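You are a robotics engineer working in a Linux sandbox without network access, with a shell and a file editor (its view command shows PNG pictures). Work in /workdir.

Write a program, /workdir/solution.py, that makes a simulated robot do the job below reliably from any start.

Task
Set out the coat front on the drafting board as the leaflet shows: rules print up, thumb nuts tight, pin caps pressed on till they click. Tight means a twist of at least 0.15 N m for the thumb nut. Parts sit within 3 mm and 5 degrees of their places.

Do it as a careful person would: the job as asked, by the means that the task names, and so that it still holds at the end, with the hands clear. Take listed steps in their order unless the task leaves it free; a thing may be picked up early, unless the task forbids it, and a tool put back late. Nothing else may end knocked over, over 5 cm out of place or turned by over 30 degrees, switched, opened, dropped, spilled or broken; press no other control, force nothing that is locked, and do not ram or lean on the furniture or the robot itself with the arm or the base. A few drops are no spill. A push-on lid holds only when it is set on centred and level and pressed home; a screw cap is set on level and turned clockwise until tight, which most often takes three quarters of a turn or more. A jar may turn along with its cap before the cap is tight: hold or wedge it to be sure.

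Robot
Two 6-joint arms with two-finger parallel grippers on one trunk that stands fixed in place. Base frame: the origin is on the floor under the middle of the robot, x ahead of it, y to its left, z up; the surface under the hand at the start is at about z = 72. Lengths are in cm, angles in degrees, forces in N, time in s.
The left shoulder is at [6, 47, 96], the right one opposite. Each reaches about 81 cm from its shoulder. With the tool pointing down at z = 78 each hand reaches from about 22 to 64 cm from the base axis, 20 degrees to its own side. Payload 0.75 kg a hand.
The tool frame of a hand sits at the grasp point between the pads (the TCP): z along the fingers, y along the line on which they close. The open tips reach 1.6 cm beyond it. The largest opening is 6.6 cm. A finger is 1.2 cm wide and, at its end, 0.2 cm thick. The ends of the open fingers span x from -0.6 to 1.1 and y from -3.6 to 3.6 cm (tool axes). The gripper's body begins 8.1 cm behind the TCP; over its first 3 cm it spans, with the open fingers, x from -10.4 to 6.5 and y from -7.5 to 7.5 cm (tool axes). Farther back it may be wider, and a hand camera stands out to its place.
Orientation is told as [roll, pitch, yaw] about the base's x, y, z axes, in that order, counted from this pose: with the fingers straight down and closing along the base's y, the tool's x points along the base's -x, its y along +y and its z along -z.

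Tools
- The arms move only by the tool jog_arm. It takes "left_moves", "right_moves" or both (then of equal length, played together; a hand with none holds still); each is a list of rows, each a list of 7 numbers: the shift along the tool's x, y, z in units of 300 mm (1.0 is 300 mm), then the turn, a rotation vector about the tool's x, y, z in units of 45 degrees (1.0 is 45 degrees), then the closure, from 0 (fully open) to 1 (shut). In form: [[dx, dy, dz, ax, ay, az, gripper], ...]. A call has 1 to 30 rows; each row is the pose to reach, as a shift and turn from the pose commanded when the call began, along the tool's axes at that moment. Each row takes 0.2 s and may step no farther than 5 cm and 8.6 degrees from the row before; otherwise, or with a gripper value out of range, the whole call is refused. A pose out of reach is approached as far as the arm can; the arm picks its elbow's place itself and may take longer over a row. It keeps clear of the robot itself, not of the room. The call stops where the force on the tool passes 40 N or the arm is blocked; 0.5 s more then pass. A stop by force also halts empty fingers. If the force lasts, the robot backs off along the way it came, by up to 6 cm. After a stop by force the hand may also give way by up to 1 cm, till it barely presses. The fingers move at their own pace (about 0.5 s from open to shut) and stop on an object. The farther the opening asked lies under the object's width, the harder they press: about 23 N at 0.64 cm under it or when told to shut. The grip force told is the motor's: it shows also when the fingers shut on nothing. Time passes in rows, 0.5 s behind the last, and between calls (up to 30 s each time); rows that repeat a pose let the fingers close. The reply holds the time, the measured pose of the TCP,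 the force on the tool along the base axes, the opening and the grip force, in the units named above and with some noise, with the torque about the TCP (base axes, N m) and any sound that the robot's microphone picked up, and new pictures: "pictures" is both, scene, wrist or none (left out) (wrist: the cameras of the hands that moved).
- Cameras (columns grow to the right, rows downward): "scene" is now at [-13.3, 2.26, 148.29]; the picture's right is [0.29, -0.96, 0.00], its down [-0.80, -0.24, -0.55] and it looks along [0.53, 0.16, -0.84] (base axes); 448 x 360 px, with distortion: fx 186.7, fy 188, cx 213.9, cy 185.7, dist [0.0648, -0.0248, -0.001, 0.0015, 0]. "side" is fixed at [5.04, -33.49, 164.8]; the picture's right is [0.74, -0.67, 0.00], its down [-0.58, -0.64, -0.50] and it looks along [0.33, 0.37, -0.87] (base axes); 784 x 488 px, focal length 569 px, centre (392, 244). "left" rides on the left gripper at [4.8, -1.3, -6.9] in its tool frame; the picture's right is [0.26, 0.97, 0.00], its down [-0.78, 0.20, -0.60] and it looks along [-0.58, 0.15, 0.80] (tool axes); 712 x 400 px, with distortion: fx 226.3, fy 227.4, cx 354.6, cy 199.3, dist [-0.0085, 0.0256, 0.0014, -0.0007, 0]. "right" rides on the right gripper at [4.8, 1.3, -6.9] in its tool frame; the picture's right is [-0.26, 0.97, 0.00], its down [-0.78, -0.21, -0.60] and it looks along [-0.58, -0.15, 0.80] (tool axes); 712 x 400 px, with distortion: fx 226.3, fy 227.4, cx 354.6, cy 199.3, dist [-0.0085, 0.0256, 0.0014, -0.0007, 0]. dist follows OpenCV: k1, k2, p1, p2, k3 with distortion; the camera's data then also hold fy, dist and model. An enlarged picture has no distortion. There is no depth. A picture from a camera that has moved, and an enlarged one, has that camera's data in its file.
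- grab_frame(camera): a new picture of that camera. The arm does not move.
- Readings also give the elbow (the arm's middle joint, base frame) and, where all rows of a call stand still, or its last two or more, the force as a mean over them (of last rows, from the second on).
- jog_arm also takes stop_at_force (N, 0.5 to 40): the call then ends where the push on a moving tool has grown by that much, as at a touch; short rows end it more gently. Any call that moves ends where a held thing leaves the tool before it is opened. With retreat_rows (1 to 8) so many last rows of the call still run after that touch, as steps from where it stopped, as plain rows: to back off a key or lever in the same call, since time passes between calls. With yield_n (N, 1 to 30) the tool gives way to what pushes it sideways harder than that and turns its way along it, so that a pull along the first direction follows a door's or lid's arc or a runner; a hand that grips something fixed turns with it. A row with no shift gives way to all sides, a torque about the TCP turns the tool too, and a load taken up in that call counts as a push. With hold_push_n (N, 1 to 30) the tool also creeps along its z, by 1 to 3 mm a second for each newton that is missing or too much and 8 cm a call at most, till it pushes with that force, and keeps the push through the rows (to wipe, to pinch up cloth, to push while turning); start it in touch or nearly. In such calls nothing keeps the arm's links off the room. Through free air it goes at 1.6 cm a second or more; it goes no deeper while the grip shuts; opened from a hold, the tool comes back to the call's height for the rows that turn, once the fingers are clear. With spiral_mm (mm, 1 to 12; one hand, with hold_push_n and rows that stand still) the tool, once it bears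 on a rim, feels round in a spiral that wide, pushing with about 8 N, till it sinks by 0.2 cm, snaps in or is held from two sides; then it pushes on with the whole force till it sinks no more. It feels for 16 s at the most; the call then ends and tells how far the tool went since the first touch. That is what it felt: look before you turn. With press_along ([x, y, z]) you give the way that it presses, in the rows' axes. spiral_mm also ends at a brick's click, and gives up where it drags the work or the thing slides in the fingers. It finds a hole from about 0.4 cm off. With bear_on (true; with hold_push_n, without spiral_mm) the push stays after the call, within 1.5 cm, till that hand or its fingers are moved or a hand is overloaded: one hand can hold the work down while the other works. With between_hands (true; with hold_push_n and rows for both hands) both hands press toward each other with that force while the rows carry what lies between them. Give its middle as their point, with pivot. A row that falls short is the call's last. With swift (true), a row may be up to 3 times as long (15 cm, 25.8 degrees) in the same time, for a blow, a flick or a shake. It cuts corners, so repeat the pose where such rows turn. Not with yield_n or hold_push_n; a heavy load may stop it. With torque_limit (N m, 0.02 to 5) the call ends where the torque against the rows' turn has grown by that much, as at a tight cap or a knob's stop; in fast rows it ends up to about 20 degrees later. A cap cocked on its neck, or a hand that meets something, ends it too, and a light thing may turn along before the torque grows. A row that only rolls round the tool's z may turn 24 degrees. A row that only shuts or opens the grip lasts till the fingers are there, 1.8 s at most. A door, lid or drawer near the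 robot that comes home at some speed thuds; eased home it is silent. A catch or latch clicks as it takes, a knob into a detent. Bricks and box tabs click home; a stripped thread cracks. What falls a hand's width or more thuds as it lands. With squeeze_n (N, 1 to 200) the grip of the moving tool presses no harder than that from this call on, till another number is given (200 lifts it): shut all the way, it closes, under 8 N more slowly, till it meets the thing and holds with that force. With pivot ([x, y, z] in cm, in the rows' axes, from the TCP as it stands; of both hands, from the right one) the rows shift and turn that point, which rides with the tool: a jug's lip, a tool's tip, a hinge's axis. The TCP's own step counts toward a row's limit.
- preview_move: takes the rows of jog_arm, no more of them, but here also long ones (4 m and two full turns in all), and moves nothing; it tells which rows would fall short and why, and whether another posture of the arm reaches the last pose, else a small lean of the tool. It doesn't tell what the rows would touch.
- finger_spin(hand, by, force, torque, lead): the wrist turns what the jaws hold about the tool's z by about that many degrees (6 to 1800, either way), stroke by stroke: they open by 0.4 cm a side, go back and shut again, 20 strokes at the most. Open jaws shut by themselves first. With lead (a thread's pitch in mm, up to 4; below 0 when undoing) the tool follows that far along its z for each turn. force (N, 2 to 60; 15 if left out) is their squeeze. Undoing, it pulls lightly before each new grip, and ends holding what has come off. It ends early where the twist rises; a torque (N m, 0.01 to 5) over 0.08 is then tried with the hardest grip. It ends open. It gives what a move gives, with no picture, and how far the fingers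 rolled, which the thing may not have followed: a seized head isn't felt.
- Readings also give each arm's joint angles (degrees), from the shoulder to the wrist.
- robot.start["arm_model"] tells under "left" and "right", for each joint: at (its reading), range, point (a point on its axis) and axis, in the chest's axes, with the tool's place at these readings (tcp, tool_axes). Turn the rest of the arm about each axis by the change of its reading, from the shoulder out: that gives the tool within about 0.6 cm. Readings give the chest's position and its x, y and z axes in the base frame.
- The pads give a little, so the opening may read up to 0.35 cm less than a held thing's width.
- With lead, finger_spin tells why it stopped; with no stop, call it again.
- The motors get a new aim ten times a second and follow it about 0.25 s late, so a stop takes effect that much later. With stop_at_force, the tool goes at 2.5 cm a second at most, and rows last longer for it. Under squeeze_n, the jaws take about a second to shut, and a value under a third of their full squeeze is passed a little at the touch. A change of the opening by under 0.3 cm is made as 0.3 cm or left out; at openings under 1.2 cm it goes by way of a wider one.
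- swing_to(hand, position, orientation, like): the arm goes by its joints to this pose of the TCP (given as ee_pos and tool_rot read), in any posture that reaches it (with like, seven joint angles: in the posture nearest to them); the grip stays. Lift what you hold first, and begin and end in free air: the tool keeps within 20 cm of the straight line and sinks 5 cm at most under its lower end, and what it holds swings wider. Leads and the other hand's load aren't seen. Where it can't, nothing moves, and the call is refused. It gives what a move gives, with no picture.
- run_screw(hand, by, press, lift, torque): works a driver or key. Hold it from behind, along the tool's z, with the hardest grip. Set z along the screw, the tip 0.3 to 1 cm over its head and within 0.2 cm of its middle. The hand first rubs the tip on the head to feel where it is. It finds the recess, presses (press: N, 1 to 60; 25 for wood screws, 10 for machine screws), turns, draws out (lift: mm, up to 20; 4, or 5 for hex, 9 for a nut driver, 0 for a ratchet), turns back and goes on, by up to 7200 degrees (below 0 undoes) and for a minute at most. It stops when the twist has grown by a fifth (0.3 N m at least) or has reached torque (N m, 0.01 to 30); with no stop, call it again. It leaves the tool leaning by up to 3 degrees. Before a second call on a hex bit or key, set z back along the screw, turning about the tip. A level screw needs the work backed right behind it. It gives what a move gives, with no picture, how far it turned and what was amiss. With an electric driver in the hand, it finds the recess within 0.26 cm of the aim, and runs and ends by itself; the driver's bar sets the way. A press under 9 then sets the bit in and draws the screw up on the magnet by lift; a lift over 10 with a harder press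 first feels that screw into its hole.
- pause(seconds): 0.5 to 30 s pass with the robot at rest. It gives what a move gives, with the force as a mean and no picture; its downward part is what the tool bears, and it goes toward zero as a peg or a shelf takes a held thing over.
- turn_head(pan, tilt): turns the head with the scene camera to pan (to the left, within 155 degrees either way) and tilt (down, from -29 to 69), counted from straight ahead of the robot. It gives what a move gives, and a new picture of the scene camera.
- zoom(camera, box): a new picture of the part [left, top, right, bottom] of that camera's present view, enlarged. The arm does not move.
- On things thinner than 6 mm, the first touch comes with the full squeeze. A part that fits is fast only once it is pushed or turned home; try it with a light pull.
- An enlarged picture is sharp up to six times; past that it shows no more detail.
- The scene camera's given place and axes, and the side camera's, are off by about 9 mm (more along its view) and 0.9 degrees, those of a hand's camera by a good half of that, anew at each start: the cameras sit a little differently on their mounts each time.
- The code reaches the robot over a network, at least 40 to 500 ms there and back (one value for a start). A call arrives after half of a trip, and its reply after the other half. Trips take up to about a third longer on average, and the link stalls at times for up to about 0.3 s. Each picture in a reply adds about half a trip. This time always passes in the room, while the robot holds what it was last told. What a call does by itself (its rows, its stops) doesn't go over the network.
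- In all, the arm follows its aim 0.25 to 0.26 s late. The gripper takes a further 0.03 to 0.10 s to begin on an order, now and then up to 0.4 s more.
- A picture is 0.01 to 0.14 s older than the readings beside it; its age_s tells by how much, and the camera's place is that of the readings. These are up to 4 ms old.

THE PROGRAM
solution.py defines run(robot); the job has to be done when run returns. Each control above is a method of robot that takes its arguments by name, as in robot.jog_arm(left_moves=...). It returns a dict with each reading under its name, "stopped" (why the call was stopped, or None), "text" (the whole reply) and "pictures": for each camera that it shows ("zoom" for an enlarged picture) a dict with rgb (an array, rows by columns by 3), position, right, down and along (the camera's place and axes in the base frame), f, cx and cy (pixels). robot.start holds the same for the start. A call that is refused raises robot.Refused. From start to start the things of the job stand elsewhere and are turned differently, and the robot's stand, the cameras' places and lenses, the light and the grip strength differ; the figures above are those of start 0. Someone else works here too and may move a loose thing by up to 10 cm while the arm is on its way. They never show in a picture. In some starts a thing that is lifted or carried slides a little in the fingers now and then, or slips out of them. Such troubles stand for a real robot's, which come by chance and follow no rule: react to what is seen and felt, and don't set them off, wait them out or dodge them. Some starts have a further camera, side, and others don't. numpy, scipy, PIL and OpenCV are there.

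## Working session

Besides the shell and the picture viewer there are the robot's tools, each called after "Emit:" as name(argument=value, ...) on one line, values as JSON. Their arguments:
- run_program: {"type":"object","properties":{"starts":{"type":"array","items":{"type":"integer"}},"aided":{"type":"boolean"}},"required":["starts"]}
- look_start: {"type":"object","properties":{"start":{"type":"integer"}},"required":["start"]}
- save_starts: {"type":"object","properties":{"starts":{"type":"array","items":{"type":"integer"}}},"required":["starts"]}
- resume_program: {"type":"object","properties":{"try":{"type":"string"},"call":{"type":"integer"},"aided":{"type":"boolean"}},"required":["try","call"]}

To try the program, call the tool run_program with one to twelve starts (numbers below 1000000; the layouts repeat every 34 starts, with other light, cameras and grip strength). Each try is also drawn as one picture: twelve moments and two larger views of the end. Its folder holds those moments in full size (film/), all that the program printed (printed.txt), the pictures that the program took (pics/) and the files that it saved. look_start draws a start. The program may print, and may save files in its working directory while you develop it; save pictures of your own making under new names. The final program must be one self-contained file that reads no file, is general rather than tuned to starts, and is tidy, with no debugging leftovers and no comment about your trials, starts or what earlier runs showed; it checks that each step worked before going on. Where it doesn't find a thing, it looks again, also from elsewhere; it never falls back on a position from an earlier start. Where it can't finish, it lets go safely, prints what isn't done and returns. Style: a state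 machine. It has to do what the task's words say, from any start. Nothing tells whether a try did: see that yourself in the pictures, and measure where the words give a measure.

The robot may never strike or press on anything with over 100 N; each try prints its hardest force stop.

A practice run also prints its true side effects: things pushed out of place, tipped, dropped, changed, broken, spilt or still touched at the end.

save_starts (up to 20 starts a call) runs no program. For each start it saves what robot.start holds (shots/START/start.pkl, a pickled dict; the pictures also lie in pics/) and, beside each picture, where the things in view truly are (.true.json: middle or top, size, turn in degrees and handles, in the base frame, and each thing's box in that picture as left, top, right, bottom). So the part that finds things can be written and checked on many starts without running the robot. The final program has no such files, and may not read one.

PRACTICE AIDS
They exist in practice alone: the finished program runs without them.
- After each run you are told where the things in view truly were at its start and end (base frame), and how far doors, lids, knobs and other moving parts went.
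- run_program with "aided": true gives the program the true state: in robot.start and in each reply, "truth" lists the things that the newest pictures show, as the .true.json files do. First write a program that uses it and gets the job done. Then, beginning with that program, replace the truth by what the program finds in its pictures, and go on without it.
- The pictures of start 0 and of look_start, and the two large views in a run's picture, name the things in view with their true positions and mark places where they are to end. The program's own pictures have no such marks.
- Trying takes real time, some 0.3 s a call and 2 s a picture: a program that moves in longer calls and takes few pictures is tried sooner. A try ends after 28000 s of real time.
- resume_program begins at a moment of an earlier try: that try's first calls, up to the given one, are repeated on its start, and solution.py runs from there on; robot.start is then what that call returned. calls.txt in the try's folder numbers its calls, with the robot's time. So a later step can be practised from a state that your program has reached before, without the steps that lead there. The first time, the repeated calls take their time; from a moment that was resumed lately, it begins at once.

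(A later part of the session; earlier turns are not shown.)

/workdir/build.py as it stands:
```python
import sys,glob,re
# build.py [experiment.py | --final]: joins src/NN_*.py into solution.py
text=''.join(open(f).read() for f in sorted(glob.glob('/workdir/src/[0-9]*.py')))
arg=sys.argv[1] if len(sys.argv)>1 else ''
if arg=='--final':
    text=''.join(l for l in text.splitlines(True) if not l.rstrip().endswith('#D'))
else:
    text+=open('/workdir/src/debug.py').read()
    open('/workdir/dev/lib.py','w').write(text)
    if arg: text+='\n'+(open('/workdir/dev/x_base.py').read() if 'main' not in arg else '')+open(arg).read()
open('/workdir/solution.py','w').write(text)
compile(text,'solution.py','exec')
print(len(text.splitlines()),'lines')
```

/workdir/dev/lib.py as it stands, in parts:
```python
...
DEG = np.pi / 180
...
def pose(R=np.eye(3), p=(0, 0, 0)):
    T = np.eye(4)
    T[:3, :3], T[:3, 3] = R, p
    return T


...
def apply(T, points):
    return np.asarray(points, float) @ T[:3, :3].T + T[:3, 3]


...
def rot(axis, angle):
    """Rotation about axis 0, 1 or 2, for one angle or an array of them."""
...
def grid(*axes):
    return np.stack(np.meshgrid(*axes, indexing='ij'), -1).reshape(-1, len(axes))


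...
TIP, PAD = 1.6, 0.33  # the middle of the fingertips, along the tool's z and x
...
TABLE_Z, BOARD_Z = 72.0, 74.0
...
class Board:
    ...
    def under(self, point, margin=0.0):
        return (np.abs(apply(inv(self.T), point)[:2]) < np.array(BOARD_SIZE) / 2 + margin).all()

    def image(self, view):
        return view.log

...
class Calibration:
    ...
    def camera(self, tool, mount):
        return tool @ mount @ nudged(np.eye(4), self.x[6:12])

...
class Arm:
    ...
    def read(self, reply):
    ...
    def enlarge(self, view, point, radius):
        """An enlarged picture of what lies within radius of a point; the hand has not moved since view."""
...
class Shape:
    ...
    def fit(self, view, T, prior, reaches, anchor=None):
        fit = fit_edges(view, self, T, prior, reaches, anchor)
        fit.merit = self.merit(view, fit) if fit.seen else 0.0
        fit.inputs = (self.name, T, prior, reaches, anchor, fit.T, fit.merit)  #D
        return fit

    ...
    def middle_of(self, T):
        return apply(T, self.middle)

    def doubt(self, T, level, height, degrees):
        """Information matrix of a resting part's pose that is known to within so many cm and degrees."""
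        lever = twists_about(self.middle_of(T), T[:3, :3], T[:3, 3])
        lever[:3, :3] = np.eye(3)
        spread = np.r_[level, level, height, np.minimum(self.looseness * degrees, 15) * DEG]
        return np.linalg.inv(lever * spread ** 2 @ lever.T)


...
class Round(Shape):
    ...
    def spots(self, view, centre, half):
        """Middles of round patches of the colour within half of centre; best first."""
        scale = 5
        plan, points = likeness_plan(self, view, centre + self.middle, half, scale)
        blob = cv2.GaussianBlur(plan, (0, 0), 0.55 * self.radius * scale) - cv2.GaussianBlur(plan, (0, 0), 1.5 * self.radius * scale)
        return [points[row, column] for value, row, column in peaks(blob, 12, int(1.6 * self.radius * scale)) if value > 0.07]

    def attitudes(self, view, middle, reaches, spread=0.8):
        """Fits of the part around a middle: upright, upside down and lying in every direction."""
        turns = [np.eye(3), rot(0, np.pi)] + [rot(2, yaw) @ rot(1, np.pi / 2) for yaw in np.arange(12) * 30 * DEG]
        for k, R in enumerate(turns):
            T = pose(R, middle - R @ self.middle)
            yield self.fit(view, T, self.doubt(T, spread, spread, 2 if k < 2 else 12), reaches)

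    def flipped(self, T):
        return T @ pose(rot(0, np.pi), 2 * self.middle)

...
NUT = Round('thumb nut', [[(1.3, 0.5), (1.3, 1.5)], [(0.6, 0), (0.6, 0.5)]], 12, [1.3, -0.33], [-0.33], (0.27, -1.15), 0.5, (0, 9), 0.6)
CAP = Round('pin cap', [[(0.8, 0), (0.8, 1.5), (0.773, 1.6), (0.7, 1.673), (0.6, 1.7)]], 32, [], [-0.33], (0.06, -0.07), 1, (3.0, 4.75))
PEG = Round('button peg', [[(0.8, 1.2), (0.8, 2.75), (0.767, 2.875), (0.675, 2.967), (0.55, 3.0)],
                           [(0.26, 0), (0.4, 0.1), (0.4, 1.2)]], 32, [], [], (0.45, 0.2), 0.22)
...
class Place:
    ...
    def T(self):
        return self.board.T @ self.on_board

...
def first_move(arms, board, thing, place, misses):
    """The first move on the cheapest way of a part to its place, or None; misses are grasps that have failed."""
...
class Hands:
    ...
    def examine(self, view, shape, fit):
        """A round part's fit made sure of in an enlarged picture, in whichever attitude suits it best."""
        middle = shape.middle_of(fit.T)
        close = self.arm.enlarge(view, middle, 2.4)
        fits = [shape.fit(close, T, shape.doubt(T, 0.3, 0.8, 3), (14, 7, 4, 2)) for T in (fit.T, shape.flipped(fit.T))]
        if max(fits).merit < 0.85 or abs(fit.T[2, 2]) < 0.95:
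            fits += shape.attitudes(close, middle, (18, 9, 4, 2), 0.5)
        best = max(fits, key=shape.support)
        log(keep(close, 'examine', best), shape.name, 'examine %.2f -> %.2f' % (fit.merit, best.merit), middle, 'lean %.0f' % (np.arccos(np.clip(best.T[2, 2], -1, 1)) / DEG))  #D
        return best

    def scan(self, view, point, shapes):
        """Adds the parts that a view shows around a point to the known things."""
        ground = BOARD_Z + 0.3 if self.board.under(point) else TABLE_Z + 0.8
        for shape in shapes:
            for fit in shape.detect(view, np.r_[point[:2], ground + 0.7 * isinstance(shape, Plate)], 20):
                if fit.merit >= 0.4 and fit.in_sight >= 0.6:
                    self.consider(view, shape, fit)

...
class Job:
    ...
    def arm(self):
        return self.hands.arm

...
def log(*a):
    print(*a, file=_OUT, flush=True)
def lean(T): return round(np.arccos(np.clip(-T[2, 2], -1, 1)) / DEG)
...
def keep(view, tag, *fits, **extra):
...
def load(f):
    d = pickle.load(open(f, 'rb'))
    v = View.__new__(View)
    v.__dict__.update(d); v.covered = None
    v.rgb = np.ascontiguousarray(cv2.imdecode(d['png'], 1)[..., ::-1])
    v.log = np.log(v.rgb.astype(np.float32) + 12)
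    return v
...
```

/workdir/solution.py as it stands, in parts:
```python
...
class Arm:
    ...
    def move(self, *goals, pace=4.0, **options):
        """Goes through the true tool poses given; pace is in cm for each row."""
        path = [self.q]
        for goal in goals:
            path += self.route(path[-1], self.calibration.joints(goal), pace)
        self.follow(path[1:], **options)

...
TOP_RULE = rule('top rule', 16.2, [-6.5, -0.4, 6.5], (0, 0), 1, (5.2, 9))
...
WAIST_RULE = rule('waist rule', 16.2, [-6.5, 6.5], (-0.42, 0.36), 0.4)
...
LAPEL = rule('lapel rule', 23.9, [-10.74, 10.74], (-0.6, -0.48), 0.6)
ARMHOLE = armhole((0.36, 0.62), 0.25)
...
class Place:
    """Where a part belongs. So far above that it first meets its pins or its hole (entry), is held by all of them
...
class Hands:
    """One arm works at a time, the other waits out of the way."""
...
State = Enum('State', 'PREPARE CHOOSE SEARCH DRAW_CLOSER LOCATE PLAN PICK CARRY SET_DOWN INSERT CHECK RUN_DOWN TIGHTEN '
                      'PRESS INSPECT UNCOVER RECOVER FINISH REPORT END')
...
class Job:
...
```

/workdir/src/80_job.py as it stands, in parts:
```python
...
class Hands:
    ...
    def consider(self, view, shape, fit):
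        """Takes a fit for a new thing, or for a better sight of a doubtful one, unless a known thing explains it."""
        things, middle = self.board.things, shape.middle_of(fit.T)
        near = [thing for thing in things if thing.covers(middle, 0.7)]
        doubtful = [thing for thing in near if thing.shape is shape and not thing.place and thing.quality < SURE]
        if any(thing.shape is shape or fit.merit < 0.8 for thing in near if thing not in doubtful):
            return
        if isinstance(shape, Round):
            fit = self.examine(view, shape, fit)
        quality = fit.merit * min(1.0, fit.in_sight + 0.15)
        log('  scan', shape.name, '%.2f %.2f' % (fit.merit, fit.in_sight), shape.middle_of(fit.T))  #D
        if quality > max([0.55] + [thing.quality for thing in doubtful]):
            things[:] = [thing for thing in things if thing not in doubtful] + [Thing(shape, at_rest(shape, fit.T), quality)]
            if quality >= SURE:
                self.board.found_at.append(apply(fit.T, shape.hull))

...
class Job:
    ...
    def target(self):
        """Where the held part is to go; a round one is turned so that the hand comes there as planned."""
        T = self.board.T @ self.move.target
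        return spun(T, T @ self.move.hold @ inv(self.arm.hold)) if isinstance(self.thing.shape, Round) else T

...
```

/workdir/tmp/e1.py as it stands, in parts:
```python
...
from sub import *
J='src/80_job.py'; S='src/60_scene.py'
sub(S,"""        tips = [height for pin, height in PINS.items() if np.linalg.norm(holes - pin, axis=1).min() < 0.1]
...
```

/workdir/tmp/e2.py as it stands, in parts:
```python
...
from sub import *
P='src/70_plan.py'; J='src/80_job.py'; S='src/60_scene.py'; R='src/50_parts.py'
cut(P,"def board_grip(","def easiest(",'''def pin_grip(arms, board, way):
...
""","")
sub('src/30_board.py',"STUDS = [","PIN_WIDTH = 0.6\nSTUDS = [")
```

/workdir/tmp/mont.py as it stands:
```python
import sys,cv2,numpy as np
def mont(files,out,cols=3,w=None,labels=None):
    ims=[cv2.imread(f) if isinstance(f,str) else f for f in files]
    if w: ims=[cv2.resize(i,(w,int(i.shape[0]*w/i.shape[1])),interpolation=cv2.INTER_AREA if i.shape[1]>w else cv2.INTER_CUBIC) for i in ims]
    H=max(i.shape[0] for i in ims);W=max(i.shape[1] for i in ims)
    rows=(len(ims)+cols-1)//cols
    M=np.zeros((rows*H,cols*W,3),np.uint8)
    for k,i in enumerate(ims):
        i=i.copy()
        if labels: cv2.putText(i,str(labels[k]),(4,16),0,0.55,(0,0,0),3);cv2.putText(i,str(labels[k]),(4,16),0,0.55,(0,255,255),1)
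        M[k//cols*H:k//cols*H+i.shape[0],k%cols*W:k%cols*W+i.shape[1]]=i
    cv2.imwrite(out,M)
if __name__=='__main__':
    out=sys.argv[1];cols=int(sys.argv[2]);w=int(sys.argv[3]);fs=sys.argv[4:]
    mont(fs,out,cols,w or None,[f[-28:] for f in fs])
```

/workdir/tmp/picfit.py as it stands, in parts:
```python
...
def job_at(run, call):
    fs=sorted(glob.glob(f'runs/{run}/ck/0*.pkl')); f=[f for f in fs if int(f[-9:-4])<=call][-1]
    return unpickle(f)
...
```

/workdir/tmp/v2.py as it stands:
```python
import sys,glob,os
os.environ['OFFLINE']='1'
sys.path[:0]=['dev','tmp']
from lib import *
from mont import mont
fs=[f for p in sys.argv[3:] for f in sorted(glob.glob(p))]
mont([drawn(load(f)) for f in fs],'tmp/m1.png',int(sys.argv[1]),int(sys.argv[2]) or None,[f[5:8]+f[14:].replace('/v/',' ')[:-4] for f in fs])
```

View /workdir/tmp/m1.png

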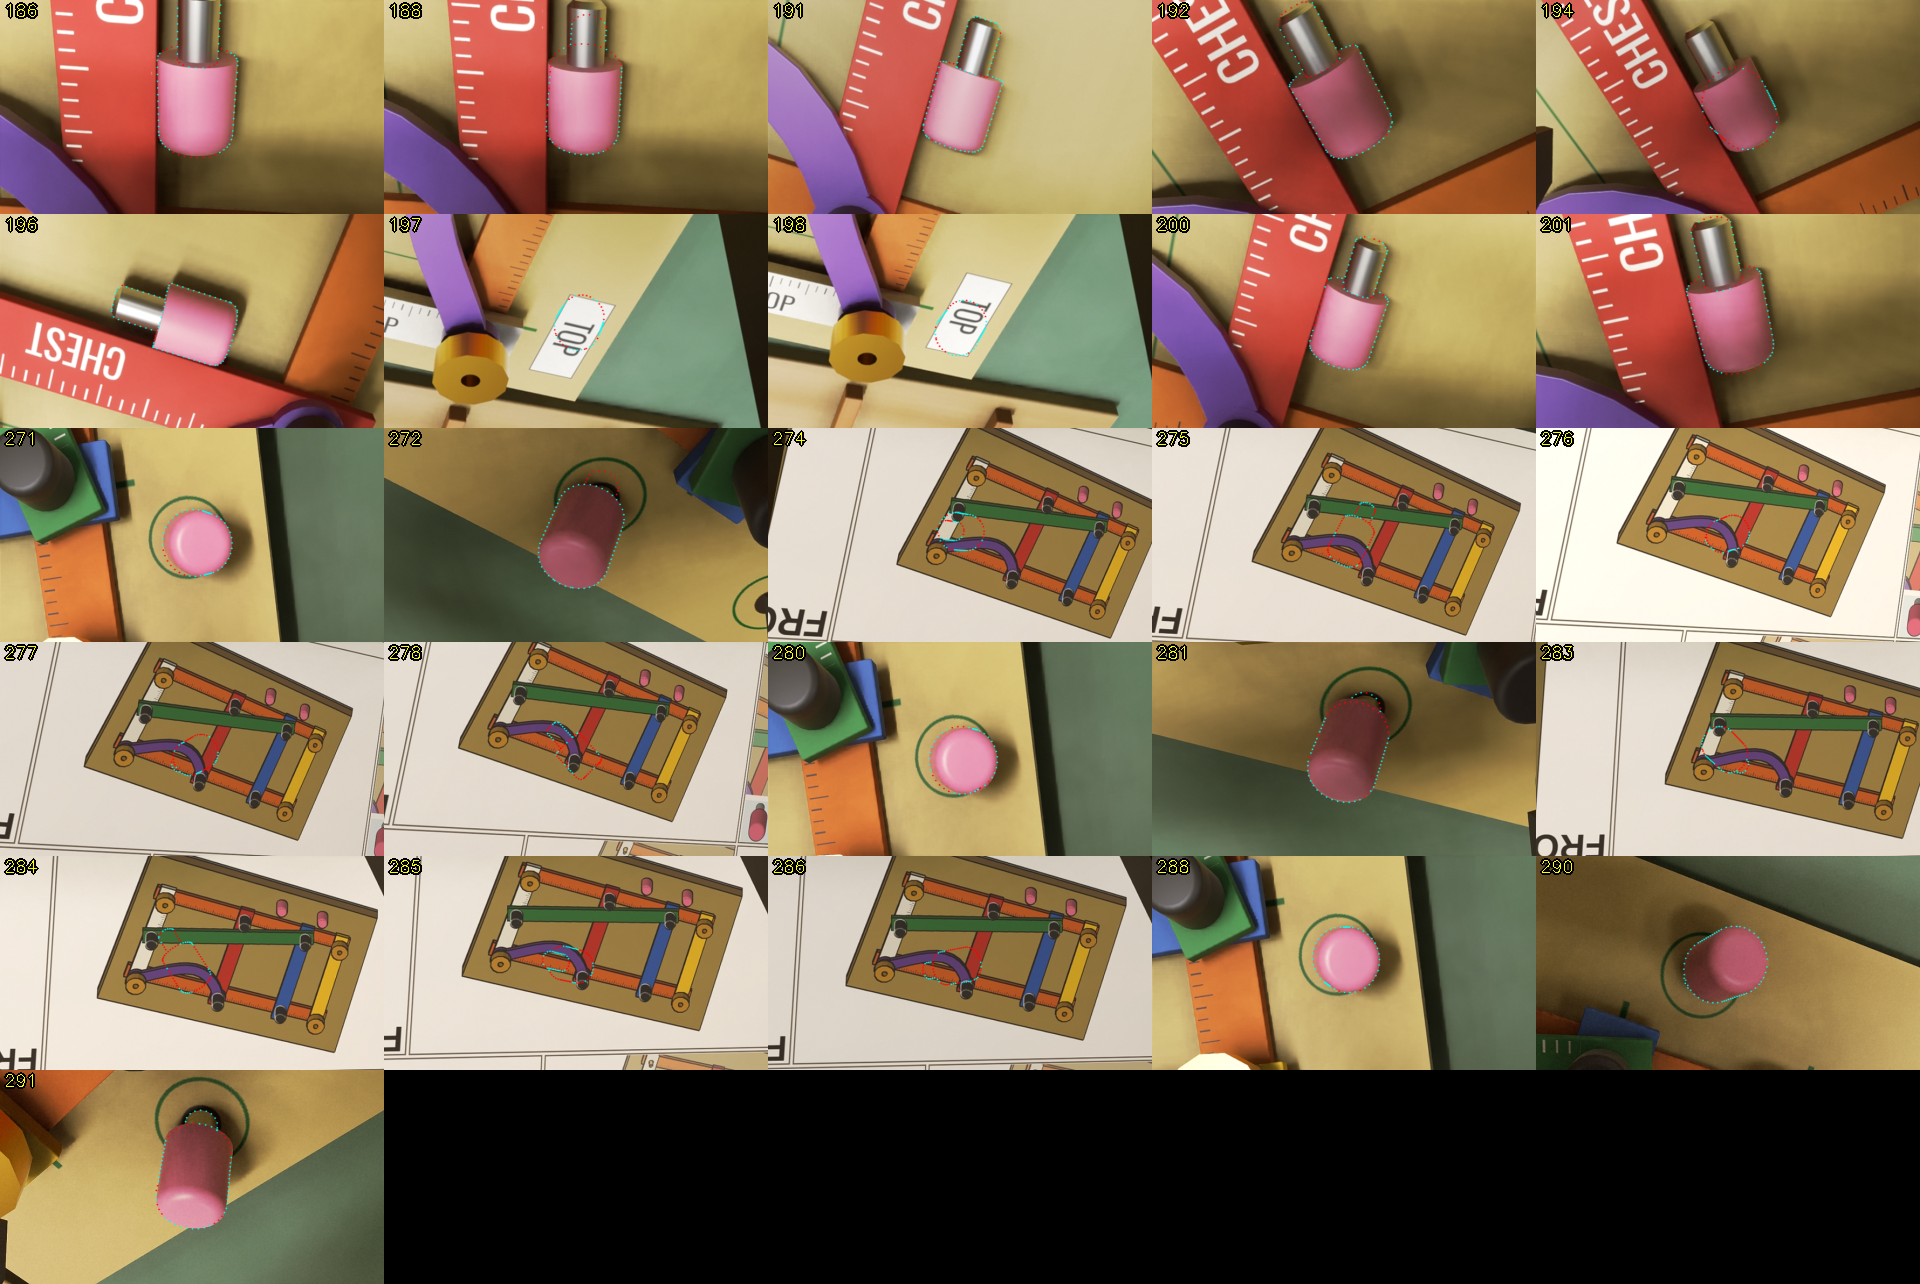

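```bash
cd /workdir && python3 - <<'EOF'
def sub(path, old, new, count=1):
    s=open(path).read()
    assert s.count(old)>=1, (path, old[:60])
    assert count!=1 or s.count(old)==1, (path,'many',old[:60])
    open(path,'w').write(s.replace(old,new))
J='src/80_job.py'; R='src/50_parts.py'
sub(R,'''    def attitudes(self, view, middle, reaches, spread=0.8):
        """Fits of the part around a middle: upright, upside down and lying in every direction."""
        turns = [np.eye(3), rot(0, np.pi)] + [rot(2, yaw) @ rot(1, np.pi / 2) for yaw in np.arange(12) * 30 * DEG]
''','''    def attitudes(self, view, middle, reaches, spread=0.8, leans=(90,)):
        """Fits of the part around a middle: upright, upside down, and leaning by so many degrees in every direction."""
        turns = [np.eye(3), rot(0, np.pi)] + [rot(2, yaw) @ rot(1, lean) for lean, yaw in grid(leans, range(0, 360, 30)) * DEG]
''')
sub(R,'''    def flipped(self, T):''','''    def examine(self, view, T, ground):
        """The part near T in an enlarged picture, in whichever attitude suits it best; it may lie on ground."""
        middle, eye = self.middle_of(T), view.camera[:3, 3]
        fits = [self.fit(view, start, self.doubt(start, 0.3, 0.8, 3), (14, 7, 4, 2)) for start in (T, self.flipped(T))]
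        if max(fits).merit < 0.85 or abs(T[2, 2]) < 0.95:
            fits += self.attitudes(view, middle, (18, 9, 4, 2), 0.5)
        if max(fits).merit < 0.8:
            resting = eye + (middle - eye) * (ground + 0.85 - eye[2]) / (middle[2] - eye[2])
            for spot in [resting] + self.spots(view, resting - self.middle, 2.4)[:1]:
                for reaches in ((18, 9, 4, 2), (32, 16, 8, 4, 2)):
                    fits += self.attitudes(view, spot, reaches, 0.4, (90, 25))
        return max(fits, key=self.support)

    def flipped(self, T):''')
s=open(J).read()
a=s.index("        close = self.arm.enlarge(view, middle, 2.4)"); b=s.index("        log(keep(close, 'examine'")
s=s[:a]+'''        close = self.arm.enlarge(view, middle, 2.4)
        best = shape.examine(close, fit.T, self.board.ground(middle))
'''+s[b:]
s=s.replace('''        """A round part's fit made sure of in an enlarged picture, in whichever attitude suits it best."""''','''        """A round part's fit made sure of in an enlarged picture."""''')
open(J,'w').write(s)
sub(J,'''        ground = BOARD_Z + 0.3 if self.board.under(point) else TABLE_Z + 0.8
''','''        ground = self.board.ground(point)
''')
sub('src/30_board.py','''    def image(self, view):''','''    def ground(self, point):
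        """About how high the surface is on which a part at a point lies: the board with its rules, or a tray."""
        return BOARD_Z + 0.15 if self.under(point) else TABLE_Z + 0.8

    def image(self, view):''')
EOF
python3 build.py; cat > tmp/ex2.py <<'EOF'
import sys,glob,os,re,time
os.environ['OFFLINE']='1'
sys.path[:0]=['dev','tmp']
from lib import *
from mont import mont
SH={s.name:s for s in (NUT,CAP,PEG)}
for run,lo,hi,g in [a.split(':') for a in sys.argv[1:]]:
  for l in open(f'runs/{run}/out.txt'):
    m=re.match(r'(\d+) (.*) examine (\S+) -> (\S+) \[(.*)\] lean (\d+)',l)
    if not m or not int(lo)<=int(m[1])<=int(hi) or float(m[4])>0.8: continue
    v=load(glob.glob(f'runs/{run}/v/{int(m[1]):04d}_*')[0]); shape=SH[m[2]]; mid=np.array(m[5].split(),float)
    t=time.time(); b=shape.examine(v,pose(np.eye(3),mid-shape.middle),float(g))
    print(run,m[1],m[2][:3],m[4],'l'+m[6],mid,'| %.2f l%3.0f z%.1f %.1fs'%(b.merit,np.arccos(np.clip(b.T[2,2],-1,1))/DEG,shape.middle_of(b.T)[2],time.time()-t))
EOF
python3 tmp/ex2.py 042_start51:186:201:74.15 042_start68:270:296:74.15; for r in 40 41 49 50 56 57 72 76 81; do python3 tmp/ex2.py 042_start$r:0:45:72.8 > tmp/ex_$r.txt & done; wait; cat tmp/ex_??.txt | awk '{a=$4+0; for(i=1;i<=NF;i++) if($i=="|") b=$(i+1); if (b>0.55) print}' | cut -c1-100; cat tmp/ex_??.txt | wc -l
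```

```text
2328 lines
042_start51 186 but 0.45 l4 [44.3  20.08 73.84] | 0.91 l 91 z74.7 1.9s
042_start51 188 but 0.50 l0 [43.97 20.02 74.83] | 0.63 l 21 z75.3 1.8s
042_start51 192 but 0.40 l6 [44.16 19.99 74.15] | 0.59 l 93 z74.6 2.0s
042_start51 194 but 0.40 l6 [43.47 20.18 76.31] | 0.51 l 32 z75.1 1.7s
042_start51 196 but 0.42 l2 [43.79 20.77 76.61] | 0.87 l 90 z74.7 1.7s
042_start51 197 but 0.18 l82 [49.91  9.38 76.  ] | 0.44 l 38 z74.8 1.8s
042_start51 198 but 0.18 l89 [49.75  8.35 76.11] | 0.43 l 34 z74.8 2.0s
042_start68 271 but 0.71 l3 [52.62  1.57 75.12] | 0.94 l 21 z75.2 1.7s
042_start68 272 but 0.47 l80 [52.59  1.3  75.42] | 0.70 l 20 z75.3 2.0s
042_start68 274 but 0.26 l80 [68.66  8.82 76.33] | 0.47 l108 z74.8 2.0s
042_start68 275 but 0.16 l96 [68.9  10.32 76.19] | 0.36 l 75 z74.6 2.1s
042_start68 276 but 0.23 l89 [70.27 11.97 76.29] | 0.26 l 99 z74.8 2.1s
042_start68 277 but 0.19 l94 [69.43 11.4  76.28] | 0.32 l 82 z75.0 2.2s
042_start68 278 but 0.16 l86 [71.61 13.22 76.11] | 0.18 l 36 z74.7 2.1s
042_start68 280 but 0.69 l2 [52.73  1.48 75.77] | 0.94 l 21 z75.2 2.1s
042_start68 281 but 0.49 l85 [52.27  1.24 75.76] | 0.67 l 20 z75.4 2.3s
042_start68 283 but 0.30 l95 [68.67  8.72 76.4 ] | 0.39 l105 z74.7 2.2s
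042_start68 284 but 0.20 l94 [69.13 10.32 76.19] | 0.26 l 87 z75.1 2.2s
042_start68 285 but 0.17 l95 [70.79 11.78 76.43] | 0.32 l 80 z74.8 2.4s
042_start68 286 but 0.20 l80 [69.99 11.59 76.23] | 0.25 l 76 z74.9 2.4s
042_start68 288 but 0.49 l1 [52.79  1.08 76.07] | 0.93 l 21 z75.2 2.1s
042_start68 290 but 0.69 l6 [52.66  1.42 75.98] | 0.97 l 19 z75.4 2.1s
042_start68 291 but 0.59 l2 [52.53  1.58 75.56] | 0.64 l  3 z75.5 2.1s
042_start40 10 thu 0.17 l1 [ 39.82 -13.74  73.42] | 0.95 l  0 z73.8 12.5s
042_start41 24 but 0.42 l0 [ 35.05 -21.13  73.96] | 0.68 l 11 z73.4 9.5s
042_start41 25 but 0.43 l0 [ 35.04 -16.39  73.93] | 0.66 l 24 z73.7 8.0s
042_start49 12 pin 0.76 l0 [36.49 -9.82 73.49] | 0.77 l  0 z73.5 9.2s
042_start49 13 pin 0.69 l0 [ 36.67 -14.63  73.63] | 0.69 l  0 z73.6 8.7s
042_start49 22 thu 0.14 l81 [ 42.19 -22.18  73.25] | 0.95 l  0 z73.9 9.8s
042_start49 24 pin 0.66 l0 [ 35.95 -22.9   73.48] | 0.66 l  0 z73.6 6.2s
042_start49 37 pin 0.72 l1 [ 36.01 -22.78  73.33] | 0.80 l  0 z73.6 4.4s
042_start50 4 pin 0.68 l62 [49.23 59.98 73.5 ] | 0.71 l 60 z74.1 10.0s
042_start50 15 pin 0.20 l88 [57.31 10.07 73.63] | 0.57 l 77 z73.4 9.6s
042_start56 14 pin 0.57 l3 [39.61 -0.77 73.4 ] | 0.70 l  0 z73.7 10.0s
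042_start56 19 thu 0.15 l94 [42.96  5.82 73.93] | 0.61 l 40 z73.1 12.9s
042_start56 21 pin 0.37 l68 [ 38.98 -14.76  73.72] | 0.73 l  0 z73.6 10.3s
042_start56 23 pin 0.63 l1 [ 39.51 -15.03  72.95] | 0.70 l  1 z73.6 10.6s
042_start57 17 thu 0.19 l0 [ 38.89 -16.09  73.72] | 0.97 l  4 z73.9 13.1s
042_start57 19 pin 0.34 l1 [ 33.58 -19.88  73.42] | 0.62 l  9 z73.7 8.8s
042_start57 28 pin 0.70 l0 [ 33.31 -29.78  73.52] | 0.70 l  0 z73.6 6.3s
042_start72 4 thu 0.27 l83 [76.34 17.51 73.87] | 0.67 l 35 z73.7 14.1s
042_start72 7 thu 0.21 l91 [57.79 29.84 74.06] | 0.65 l 45 z73.8 14.3s
042_start72 8 thu 0.16 l95 [62.59 29.73 73.74] | 0.65 l 44 z73.8 13.1s
042_start72 9 thu 0.25 l2 [47.48 31.37 73.97] | 0.67 l 44 z73.1 12.6s
042_start72 35 thu 0.34 l3 [ 50.07 -22.32  72.65] | 0.97 l  0 z73.8 2.0s
042_start72 41 but 0.28 l86 [ 38.47 -29.9   74.1 ] | 0.77 l 22 z73.6 1.7s
042_start76 12 pin 0.31 l99 [39.87 12.5  73.95] | 0.57 l 34 z73.6 9.7s
042_start76 20 pin 0.75 l0 [ 39.24 -15.49  73.68] | 0.79 l  0 z73.7 8.8s
042_start76 25 pin 0.68 l0 [ 38.22 -26.17  73.68] | 0.68 l  0 z73.7 6.3s
042_start76 35 thu 0.18 l85 [56.12  9.56 73.9 ] | 0.56 l 45 z72.9 6.9s
042_start81 4 pin 0.65 l63 [39.14 59.19 73.37] | 0.71 l 62 z74.2 9.5s
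042_start81 10 pin 0.65 l0 [35.94  0.09 73.83] | 0.66 l 12 z73.6 8.8s
042_start81 11 pin 0.64 l0 [36.02 -9.54 73.51] | 0.67 l  1 z73.5 9.4s
189
```

```bash
cd /workdir && python3 - <<'EOF'
def sub(path, old, new, count=1):
    s=open(path).read()
    assert s.count(old)>=1, (path, old[:60])
    assert count!=1 or s.count(old)==1, (path,'many',old[:60])
    open(path,'w').write(s.replace(old,new))
R='src/50_parts.py'
sub(R,'''            for spot in [resting] + self.spots(view, resting - self.middle, 2.4)[:1]:
                for reaches in ((18, 9, 4, 2), (32, 16, 8, 4, 2)):
                    fits += self.attitudes(view, spot, reaches, 0.4, (90, 25))
        return max(fits, key=self.support)
''','''            leans = (90, 25) if self is PEG and ground > BOARD_Z else (90,)  # a peg may be wedged in its hole
            for spot in [resting] + self.spots(view, resting - self.middle, 2.4)[:1]:
                for reaches in ((18, 9, 4, 2), (32, 16, 8, 4, 2)):
                    fits += self.attitudes(view, spot, reaches, 0.4, leans)
        return max(fits, key=self.support)
''')
EOF
python3 build.py; nproc; for r in 40 41 49 50 56 57 72 76 81; do OMP_NUM_THREADS=1 python3 tmp/ex2.py 042_start$r:0:45:72.8 > tmp/ex_$r.txt & done; wait; cat tmp/ex_??.txt | awk '{a=$4+0; for(i=1;i<=NF;i++) if($i=="|") b=$(i+1); if (b>0.55 && b>a+0.05) print}' | cut -c1-100
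```

```text
2329 lines
2
042_start40 10 thu 0.17 l1 [ 39.82 -13.74  73.42] | 0.95 l  0 z73.8 6.3s
042_start49 22 thu 0.14 l81 [ 42.19 -22.18  73.25] | 0.95 l  0 z73.9 6.2s
042_start50 15 pin 0.20 l88 [57.31 10.07 73.63] | 0.57 l 77 z73.4 5.1s
042_start56 14 pin 0.57 l3 [39.61 -0.77 73.4 ] | 0.70 l  0 z73.7 4.8s
042_start56 21 pin 0.37 l68 [ 38.98 -14.76  73.72] | 0.73 l  0 z73.6 4.8s
042_start57 17 thu 0.19 l0 [ 38.89 -16.09  73.72] | 0.97 l  0 z73.9 6.3s
042_start81 4 pin 0.65 l63 [39.14 59.19 73.37] | 0.71 l 62 z74.2 4.7s
```

```bash
cd /workdir && python3 tmp/v2.py 3 500 runs/042_start81/v/000[34]_* runs/042_start50/v/000[34]_* runs/042_start50/v/0015_*
```

```text
(no output)
```

View /workdir/tmp/m1.png

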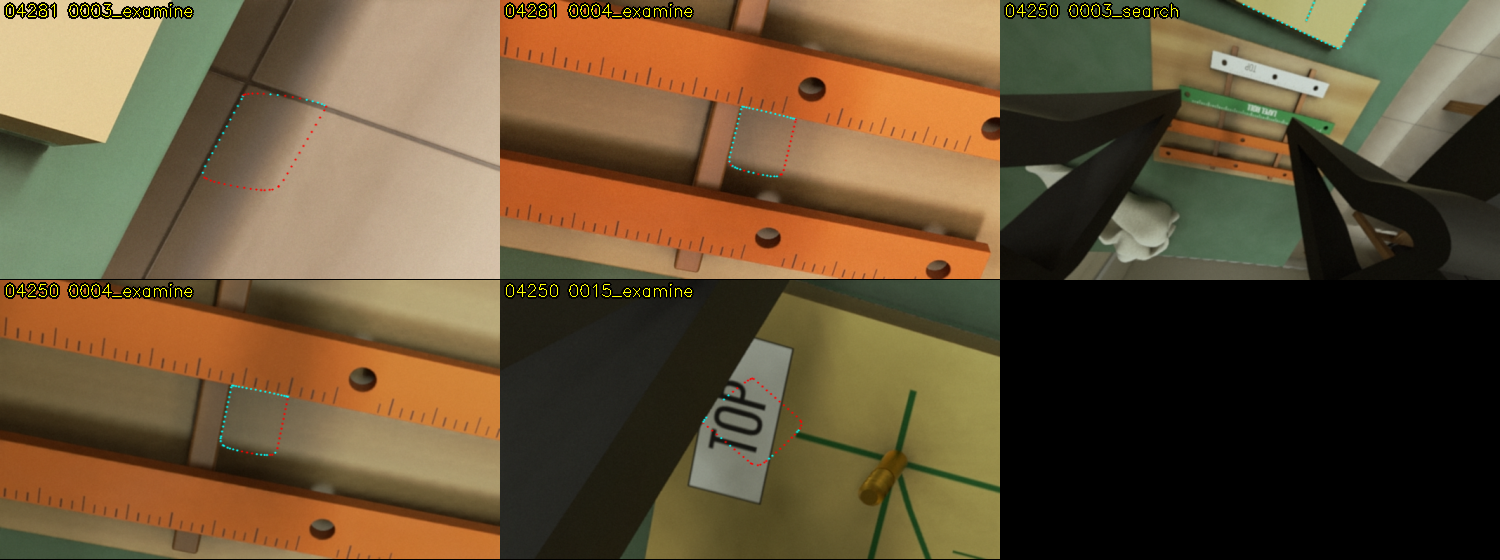

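```bash
cd /workdir && python3 - <<'EOF'
def sub(path, old, new, count=1):
    s=open(path).read()
    assert s.count(old)>=1, (path, old[:60])
    assert count!=1 or s.count(old)==1, (path,'many',old[:60])
    open(path,'w').write(s.replace(old,new))
J='src/80_job.py'
sub(J,'''        quality = fit.merit * min(1.0, fit.in_sight + 0.15)
''','''        askew = 0.3 < abs(fit.T[2, 2]) < 0.9 and not self.board.under(middle)
        quality = fit.merit * min(1.0, fit.in_sight + 0.15) * (0.8 if askew else 1.0)
''')
EOF
python3 build.py; cat tmp/picfit.py | head -20; cat > tmp/pl4.py <<'EOF'
import sys,time; sys.path[:0]=['tmp']
from picfit import *
job=job_at(sys.argv[1],int(sys.argv[2])); th=job.thing
t=time.time(); m=first_move(job.hands.arms,job.board,th,job.place,[])
print(time.time()-t, th.middle, m and (m.arm.name,m.final,m.target[:3,3],[lean(T@m.hold) for T in (m.source,job.board.T@m.target)],apply(m.source@m.hold,[PAD,0,TIP]),first_move.note))
EOF
python3 tmp/pl4.py 042_start51 1309;python3 tmp/pl4.py 042_start51 1311; python3 tmp/pl4.py 042_start68 1634
```

```text
2330 lines
import sys,glob,os,json
os.environ['OFFLINE']='1'
sys.path[:0]=['dev','tmp']
from lib import *
def job_at(run, call):
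    fs=sorted(glob.glob(f'runs/{run}/ck/0*.pkl')); f=[f for f in fs if int(f[-9:-4])<=call][-1]
    return unpickle(f)
def pic_view(run, f, job):
    d=json.load(open(f[:-4]+'.json')); d['rgb']=cv2.imread(f)[...,::-1]
    v=View(d); arm=[a for a in job.hands.arms if a.name in f][0]
    told=v.told@inv(arm.mount); v.q=inverse(arm.shoulder,told)[0]; v.mount=arm.mount; v.opening=3.0
    arm.load=None; arm.place_view(v); return v
if __name__=='__main__':
    run=sys.argv[1]
    for f in sorted(glob.glob(f'runs/{run}/pics/*_left.png')+glob.glob(f'runs/{run}/pics/*_right.png'), key=lambda f:int(os.path.basename(f).split('_')[0])):
        n=int(os.path.basename(f).split('_')[0])
        if not int(sys.argv[2])<=n<=int(sys.argv[3]): continue
        job=job_at(run,n); v=pic_view(run,f,job)
        b=fit_edges(v,job.board,job.board.T,stiffness(.5,1),(6,3,2)); v.camera=job.board.T@inv(b.T)@v.camera; v.tool=job.board.T@inv(b.T)@v.tool
        th=[t for t in job.things if t.shape.name==sys.argv[4] and t.place][0]
2.4982893466949463 [43.92 20.13 74.77] ('left', np.False_, array([-4.05, -0.57,  0.8 ]), [1, 0], array([43.92, 20.13, 74.97]), (np.float64(26.632140247763193), np.float64(6.605824365011735), np.float64(6.011112508564827), np.float64(14.01520337418663)))
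2.078341484069824 [43.93 20.11 74.75] ('left', np.False_, array([-4.05, -0.57,  0.8 ]), [1, 0], array([43.93, 20.11, 74.95]), (np.float64(26.63208323099885), np.float64(6.605792685644996), np.float64(6.011109148352248), np.float64(14.015181397001607)))
2.1340720653533936 [ 28.21 -17.28  74.1 ] ('right', np.False_, array([-10.5,  10. ,   0. ]), [0, 0], array([ 28.21, -17.28,  73.75]), (np.float64(3.3957457854298685), np.float64(0.04916067958344723), np.float64(0.01011092028941529), np.float64(3.336474185557006)))
```

```bash
cd /workdir && grep -n -B12 -A4 "MISHAP" runs/042_start56/out.txt | cut -c1-170 | head -60; grep -h "MISHAP" runs/0{37,42}_*/out.txt | cut -c1-150 | sort | uniq -c
```

```text
425-== checkpoint call 395 t 671.9 PRESS 5 pocket rule
426-  press left tilt 0 [ 0.42  0.83  1.6  -0.13 -0.22  0.11] [ 0.6 -1.  10.3]
427-   push 4 [ 0.52  0.83  1.6  -0.13 -0.22  0.21] [ 0.7 -1.2 13.1] False
428-   rubbed [ 0.82  0.85  1.5  -0.1  -0.3   0.71] [ 2.3 -1.8 13.2]
429-   push 4 [ 0.83  0.95  1.5  -0.2  -0.33  0.61] [ 0.1 -2.3 17.3] False
430-   rubbed [ 0.62  1.03  1.5  -0.12 -0.2   0.9 ] [-3.9  0.5 16.4]
431-  TOUCH pocket rule (-12.5, -6.5) -0.05
432-== CHECK call 404 t 696.0
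433-94 pocket rule refit 0.96 1.00 [ 0.27  0.03 -1.23 -0.01 -0.23  0.19]
434-CHECK pocket rule 0.96 [ 0.28  0.24 -0.97  0.26 -0.18 -1.5 ]
435-== checkpoint call 406 t 699.1 PRESS 5 pocket rule
436-  press left tilt 5 [ 0.3   0.27  1.13 -0.02 -0.   -0.06] [-1.4  0.5  6. ]
437:!! MISHAP <run_path>.Mishap: stopped in row 2 (left hand): the force on the tool passed its limit at 103 N (the readings are from after the stop); the commanded pose 
438-!! SETBACK in PRESS pocket rule -> RECOVER
439-== RECOVER call 410 t 706.9
440-== checkpoint call 412 t 709.2 CHOOSE 5 pocket rule
441-== CHECK call 412 t 709.2
--
757-  sunk to 1.20 mm, idle 0, merit 0.97 0.0
758-== checkpoint call 791 t 1444.0 CHOOSE 8 thumb nut
759-== checkpoint call 791 t 1444.0 PLAN 8 thumb nut
760-plan right transfer [ 15. -10.   0.] tilts [20, 20] hold [-0.12  0.    2.29] sweep 30 [5.15 0.67 0.78 3.7 ]
761-== PICK call 791 t 1444.0
762-141 thumb nut refit 0.97 1.00 [-0.06 -0.25  0.47 -0.11 -0.01  0.05]
763-    r 0.64 [0.08 0.43 7.39] [2.2 0.  2.3]
764-    r 0.31 [-1.4  -0.16  3.26] [-9.4 -4.3  4.7]
765-    r 0.00 [ 1.11 -0.58  0.15] [-9.3 -5.3  4.2]
766-  down [ 1.11 -0.58  0.15  0.13  0.16  0.04] [-9.3 -5.3  4.2]
767-  shut [ 3.12 -0.12  0.12  0.28 -0.4  -0.06] [-1.8 -0.2  2.4] 2.32 27.9
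768-== CARRY call 802 t 1466.3
769:!! MISHAP <run_path>.Slip: stopped in row 5 (right hand): the held thing left the tool; the commanded pose is now the measured one
770-!! SETBACK in CARRY thumb nut -> RECOVER
771-== RECOVER call 803 t 1468.1
772-== checkpoint call 806 t 1471.8 CHOOSE 8 thumb nut
773-== checkpoint call 806 t 1471.8 SEARCH 8 thumb nut
      1 !! MISHAP <run_path>.Mishap: stopped in row 2 (left hand): the force on the tool passed its limit at 103 N (the readings are from after the stop); the
      8 !! MISHAP <run_path>.Mishap: stopped in row 2 (left hand): the force on the tool passed its limit at 40 N (the readings are from after the stop); the 
      2 !! MISHAP <run_path>.Mishap: stopped in row 2 (left hand): the force on the tool passed its limit at 41 N (the readings are from after the stop); the 
      2 !! MISHAP <run_path>.Mishap: stopped in row 2 (left hand): the force on the tool passed its limit at 42 N (the readings are from after the stop); the 
      1 !! MISHAP <run_path>.Mishap: stopped in row 2 (left hand): the force on the tool passed its limit at 44 N (the readings are from after the stop); the 
      3 !! MISHAP <run_path>.Mishap: stopped in row 3 (left hand): the force on the tool passed its limit at 40 N (the readings are from after the stop); the 
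      1 !! MISHAP <run_path>.Mishap: stopped in row 3 (left hand): the force on the tool passed its limit at 41 N (the readings are from after the stop); the 
      1 !! MISHAP <run_path>.Mishap: stopped in row 3 (left hand): the force on the tool passed its limit at 42 N (the readings are from after the stop); the 
      1 !! MISHAP <run_path>.Slip: stopped in row 3 (right hand): the held thing left the tool; the commanded pose is now the measured one
      2 !! MISHAP <run_path>.Slip: stopped in row 5 (right hand): the held thing left the tool; the commanded pose is now the measured one
      1 !! MISHAP <run_path>.Slip: stopped in row 6 (right hand): the held thing left the tool; the commanded pose is now the measured one
      1 !! MISHAP <run_path>.Slip: stopped in row 8 (right hand): the held thing left the tool; the commanded pose is now the measured one
```

```bash
cd /workdir && for r in runs/0{37,42}_*; do n=$(grep -c "limit at 4" $r/out.txt); [ $n -gt 0 ] && echo $r $n $(grep -A1 "limit at 4" $r/out.txt | grep SETBACK | awk '{print $4,$5,$6}' | sort | uniq -c); done
cat > dev/t_main.py <<'EOF'

# experiment: forced recoveries
_START = int(os.getcwd().split('start')[-1])
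_bears = Hands.bears_out
_FAKE = {58: (TOP_RULE, ARMHOLE), 62: (WAIST_RULE, LAPEL)}.get(_START)
_LEFT = [2, 1]
def _fake_bears(self, view, thing):
    ok = _bears(self, view, thing)
    if _FAKE and thing.shape is _FAKE[0] and _LEFT[0] and any(t.shape is _FAKE[1] and t.place for t in self.board.things):
        _LEFT[0] -= 1
        log('FAKE doubt')
        return False
    return ok
Hands.bears_out = _fake_bears
_locate = Job.locate
def _fake_locate(self):
    if _FAKE and self.thing.shape is _FAKE[0] and self.place.move and _LEFT[1]:
        _LEFT[1] = 0; self.place.move = None
        log('FAKE repick')
    return _locate(self)
Job.locate = _fake_locate
_plan = Job.plan
_STAGE = [0]
def _fake_plan(self):
    if self.thing.shape is not PEG or _START not in (60, 62, 64) or _STAGE[0] > 1:
        return _plan(self)
    lying = abs(self.thing.T[2, 2]) < 0.3 and self.board.under(self.thing.middle)
    if lying:
        _STAGE[0] = 2
        costs = PEG.hold_costs
        PEG.hold_costs = np.where(costs >= 12, costs, 60)
        try: state = _plan(self)
        finally: PEG.hold_costs = costs
        log('FAKE shallow')
        return state
    fake = Place(self.board, PEG, 0, 0, 0)
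    fake.on_board = pose(rot(2, np.pi / 2) @ rot(1, np.pi / 2), (-2.2, -2.5 if _START != 62 else 0.5, 0.8))
    self.move = first_move(self.hands.arms, self.board, self.thing, fake, self.misses)
    log('FAKE lay down', self.move and self.move.final)
    if not self.move:
        _STAGE[0] = 2
        return _plan(self)
    self.move = self.move._replace(final=False)
    return State.PICK
Job.plan = _fake_plan
EOF
python3 build.py dev/t_main.py && python3 -m pyflakes solution.py 2>/dev/null | head
```

```text
runs/042_start40 2 2 INSERT pin cap
runs/042_start51 1 1 PRESS pin cap
runs/042_start72 15 15 INSERT pin cap
2376 lines
```

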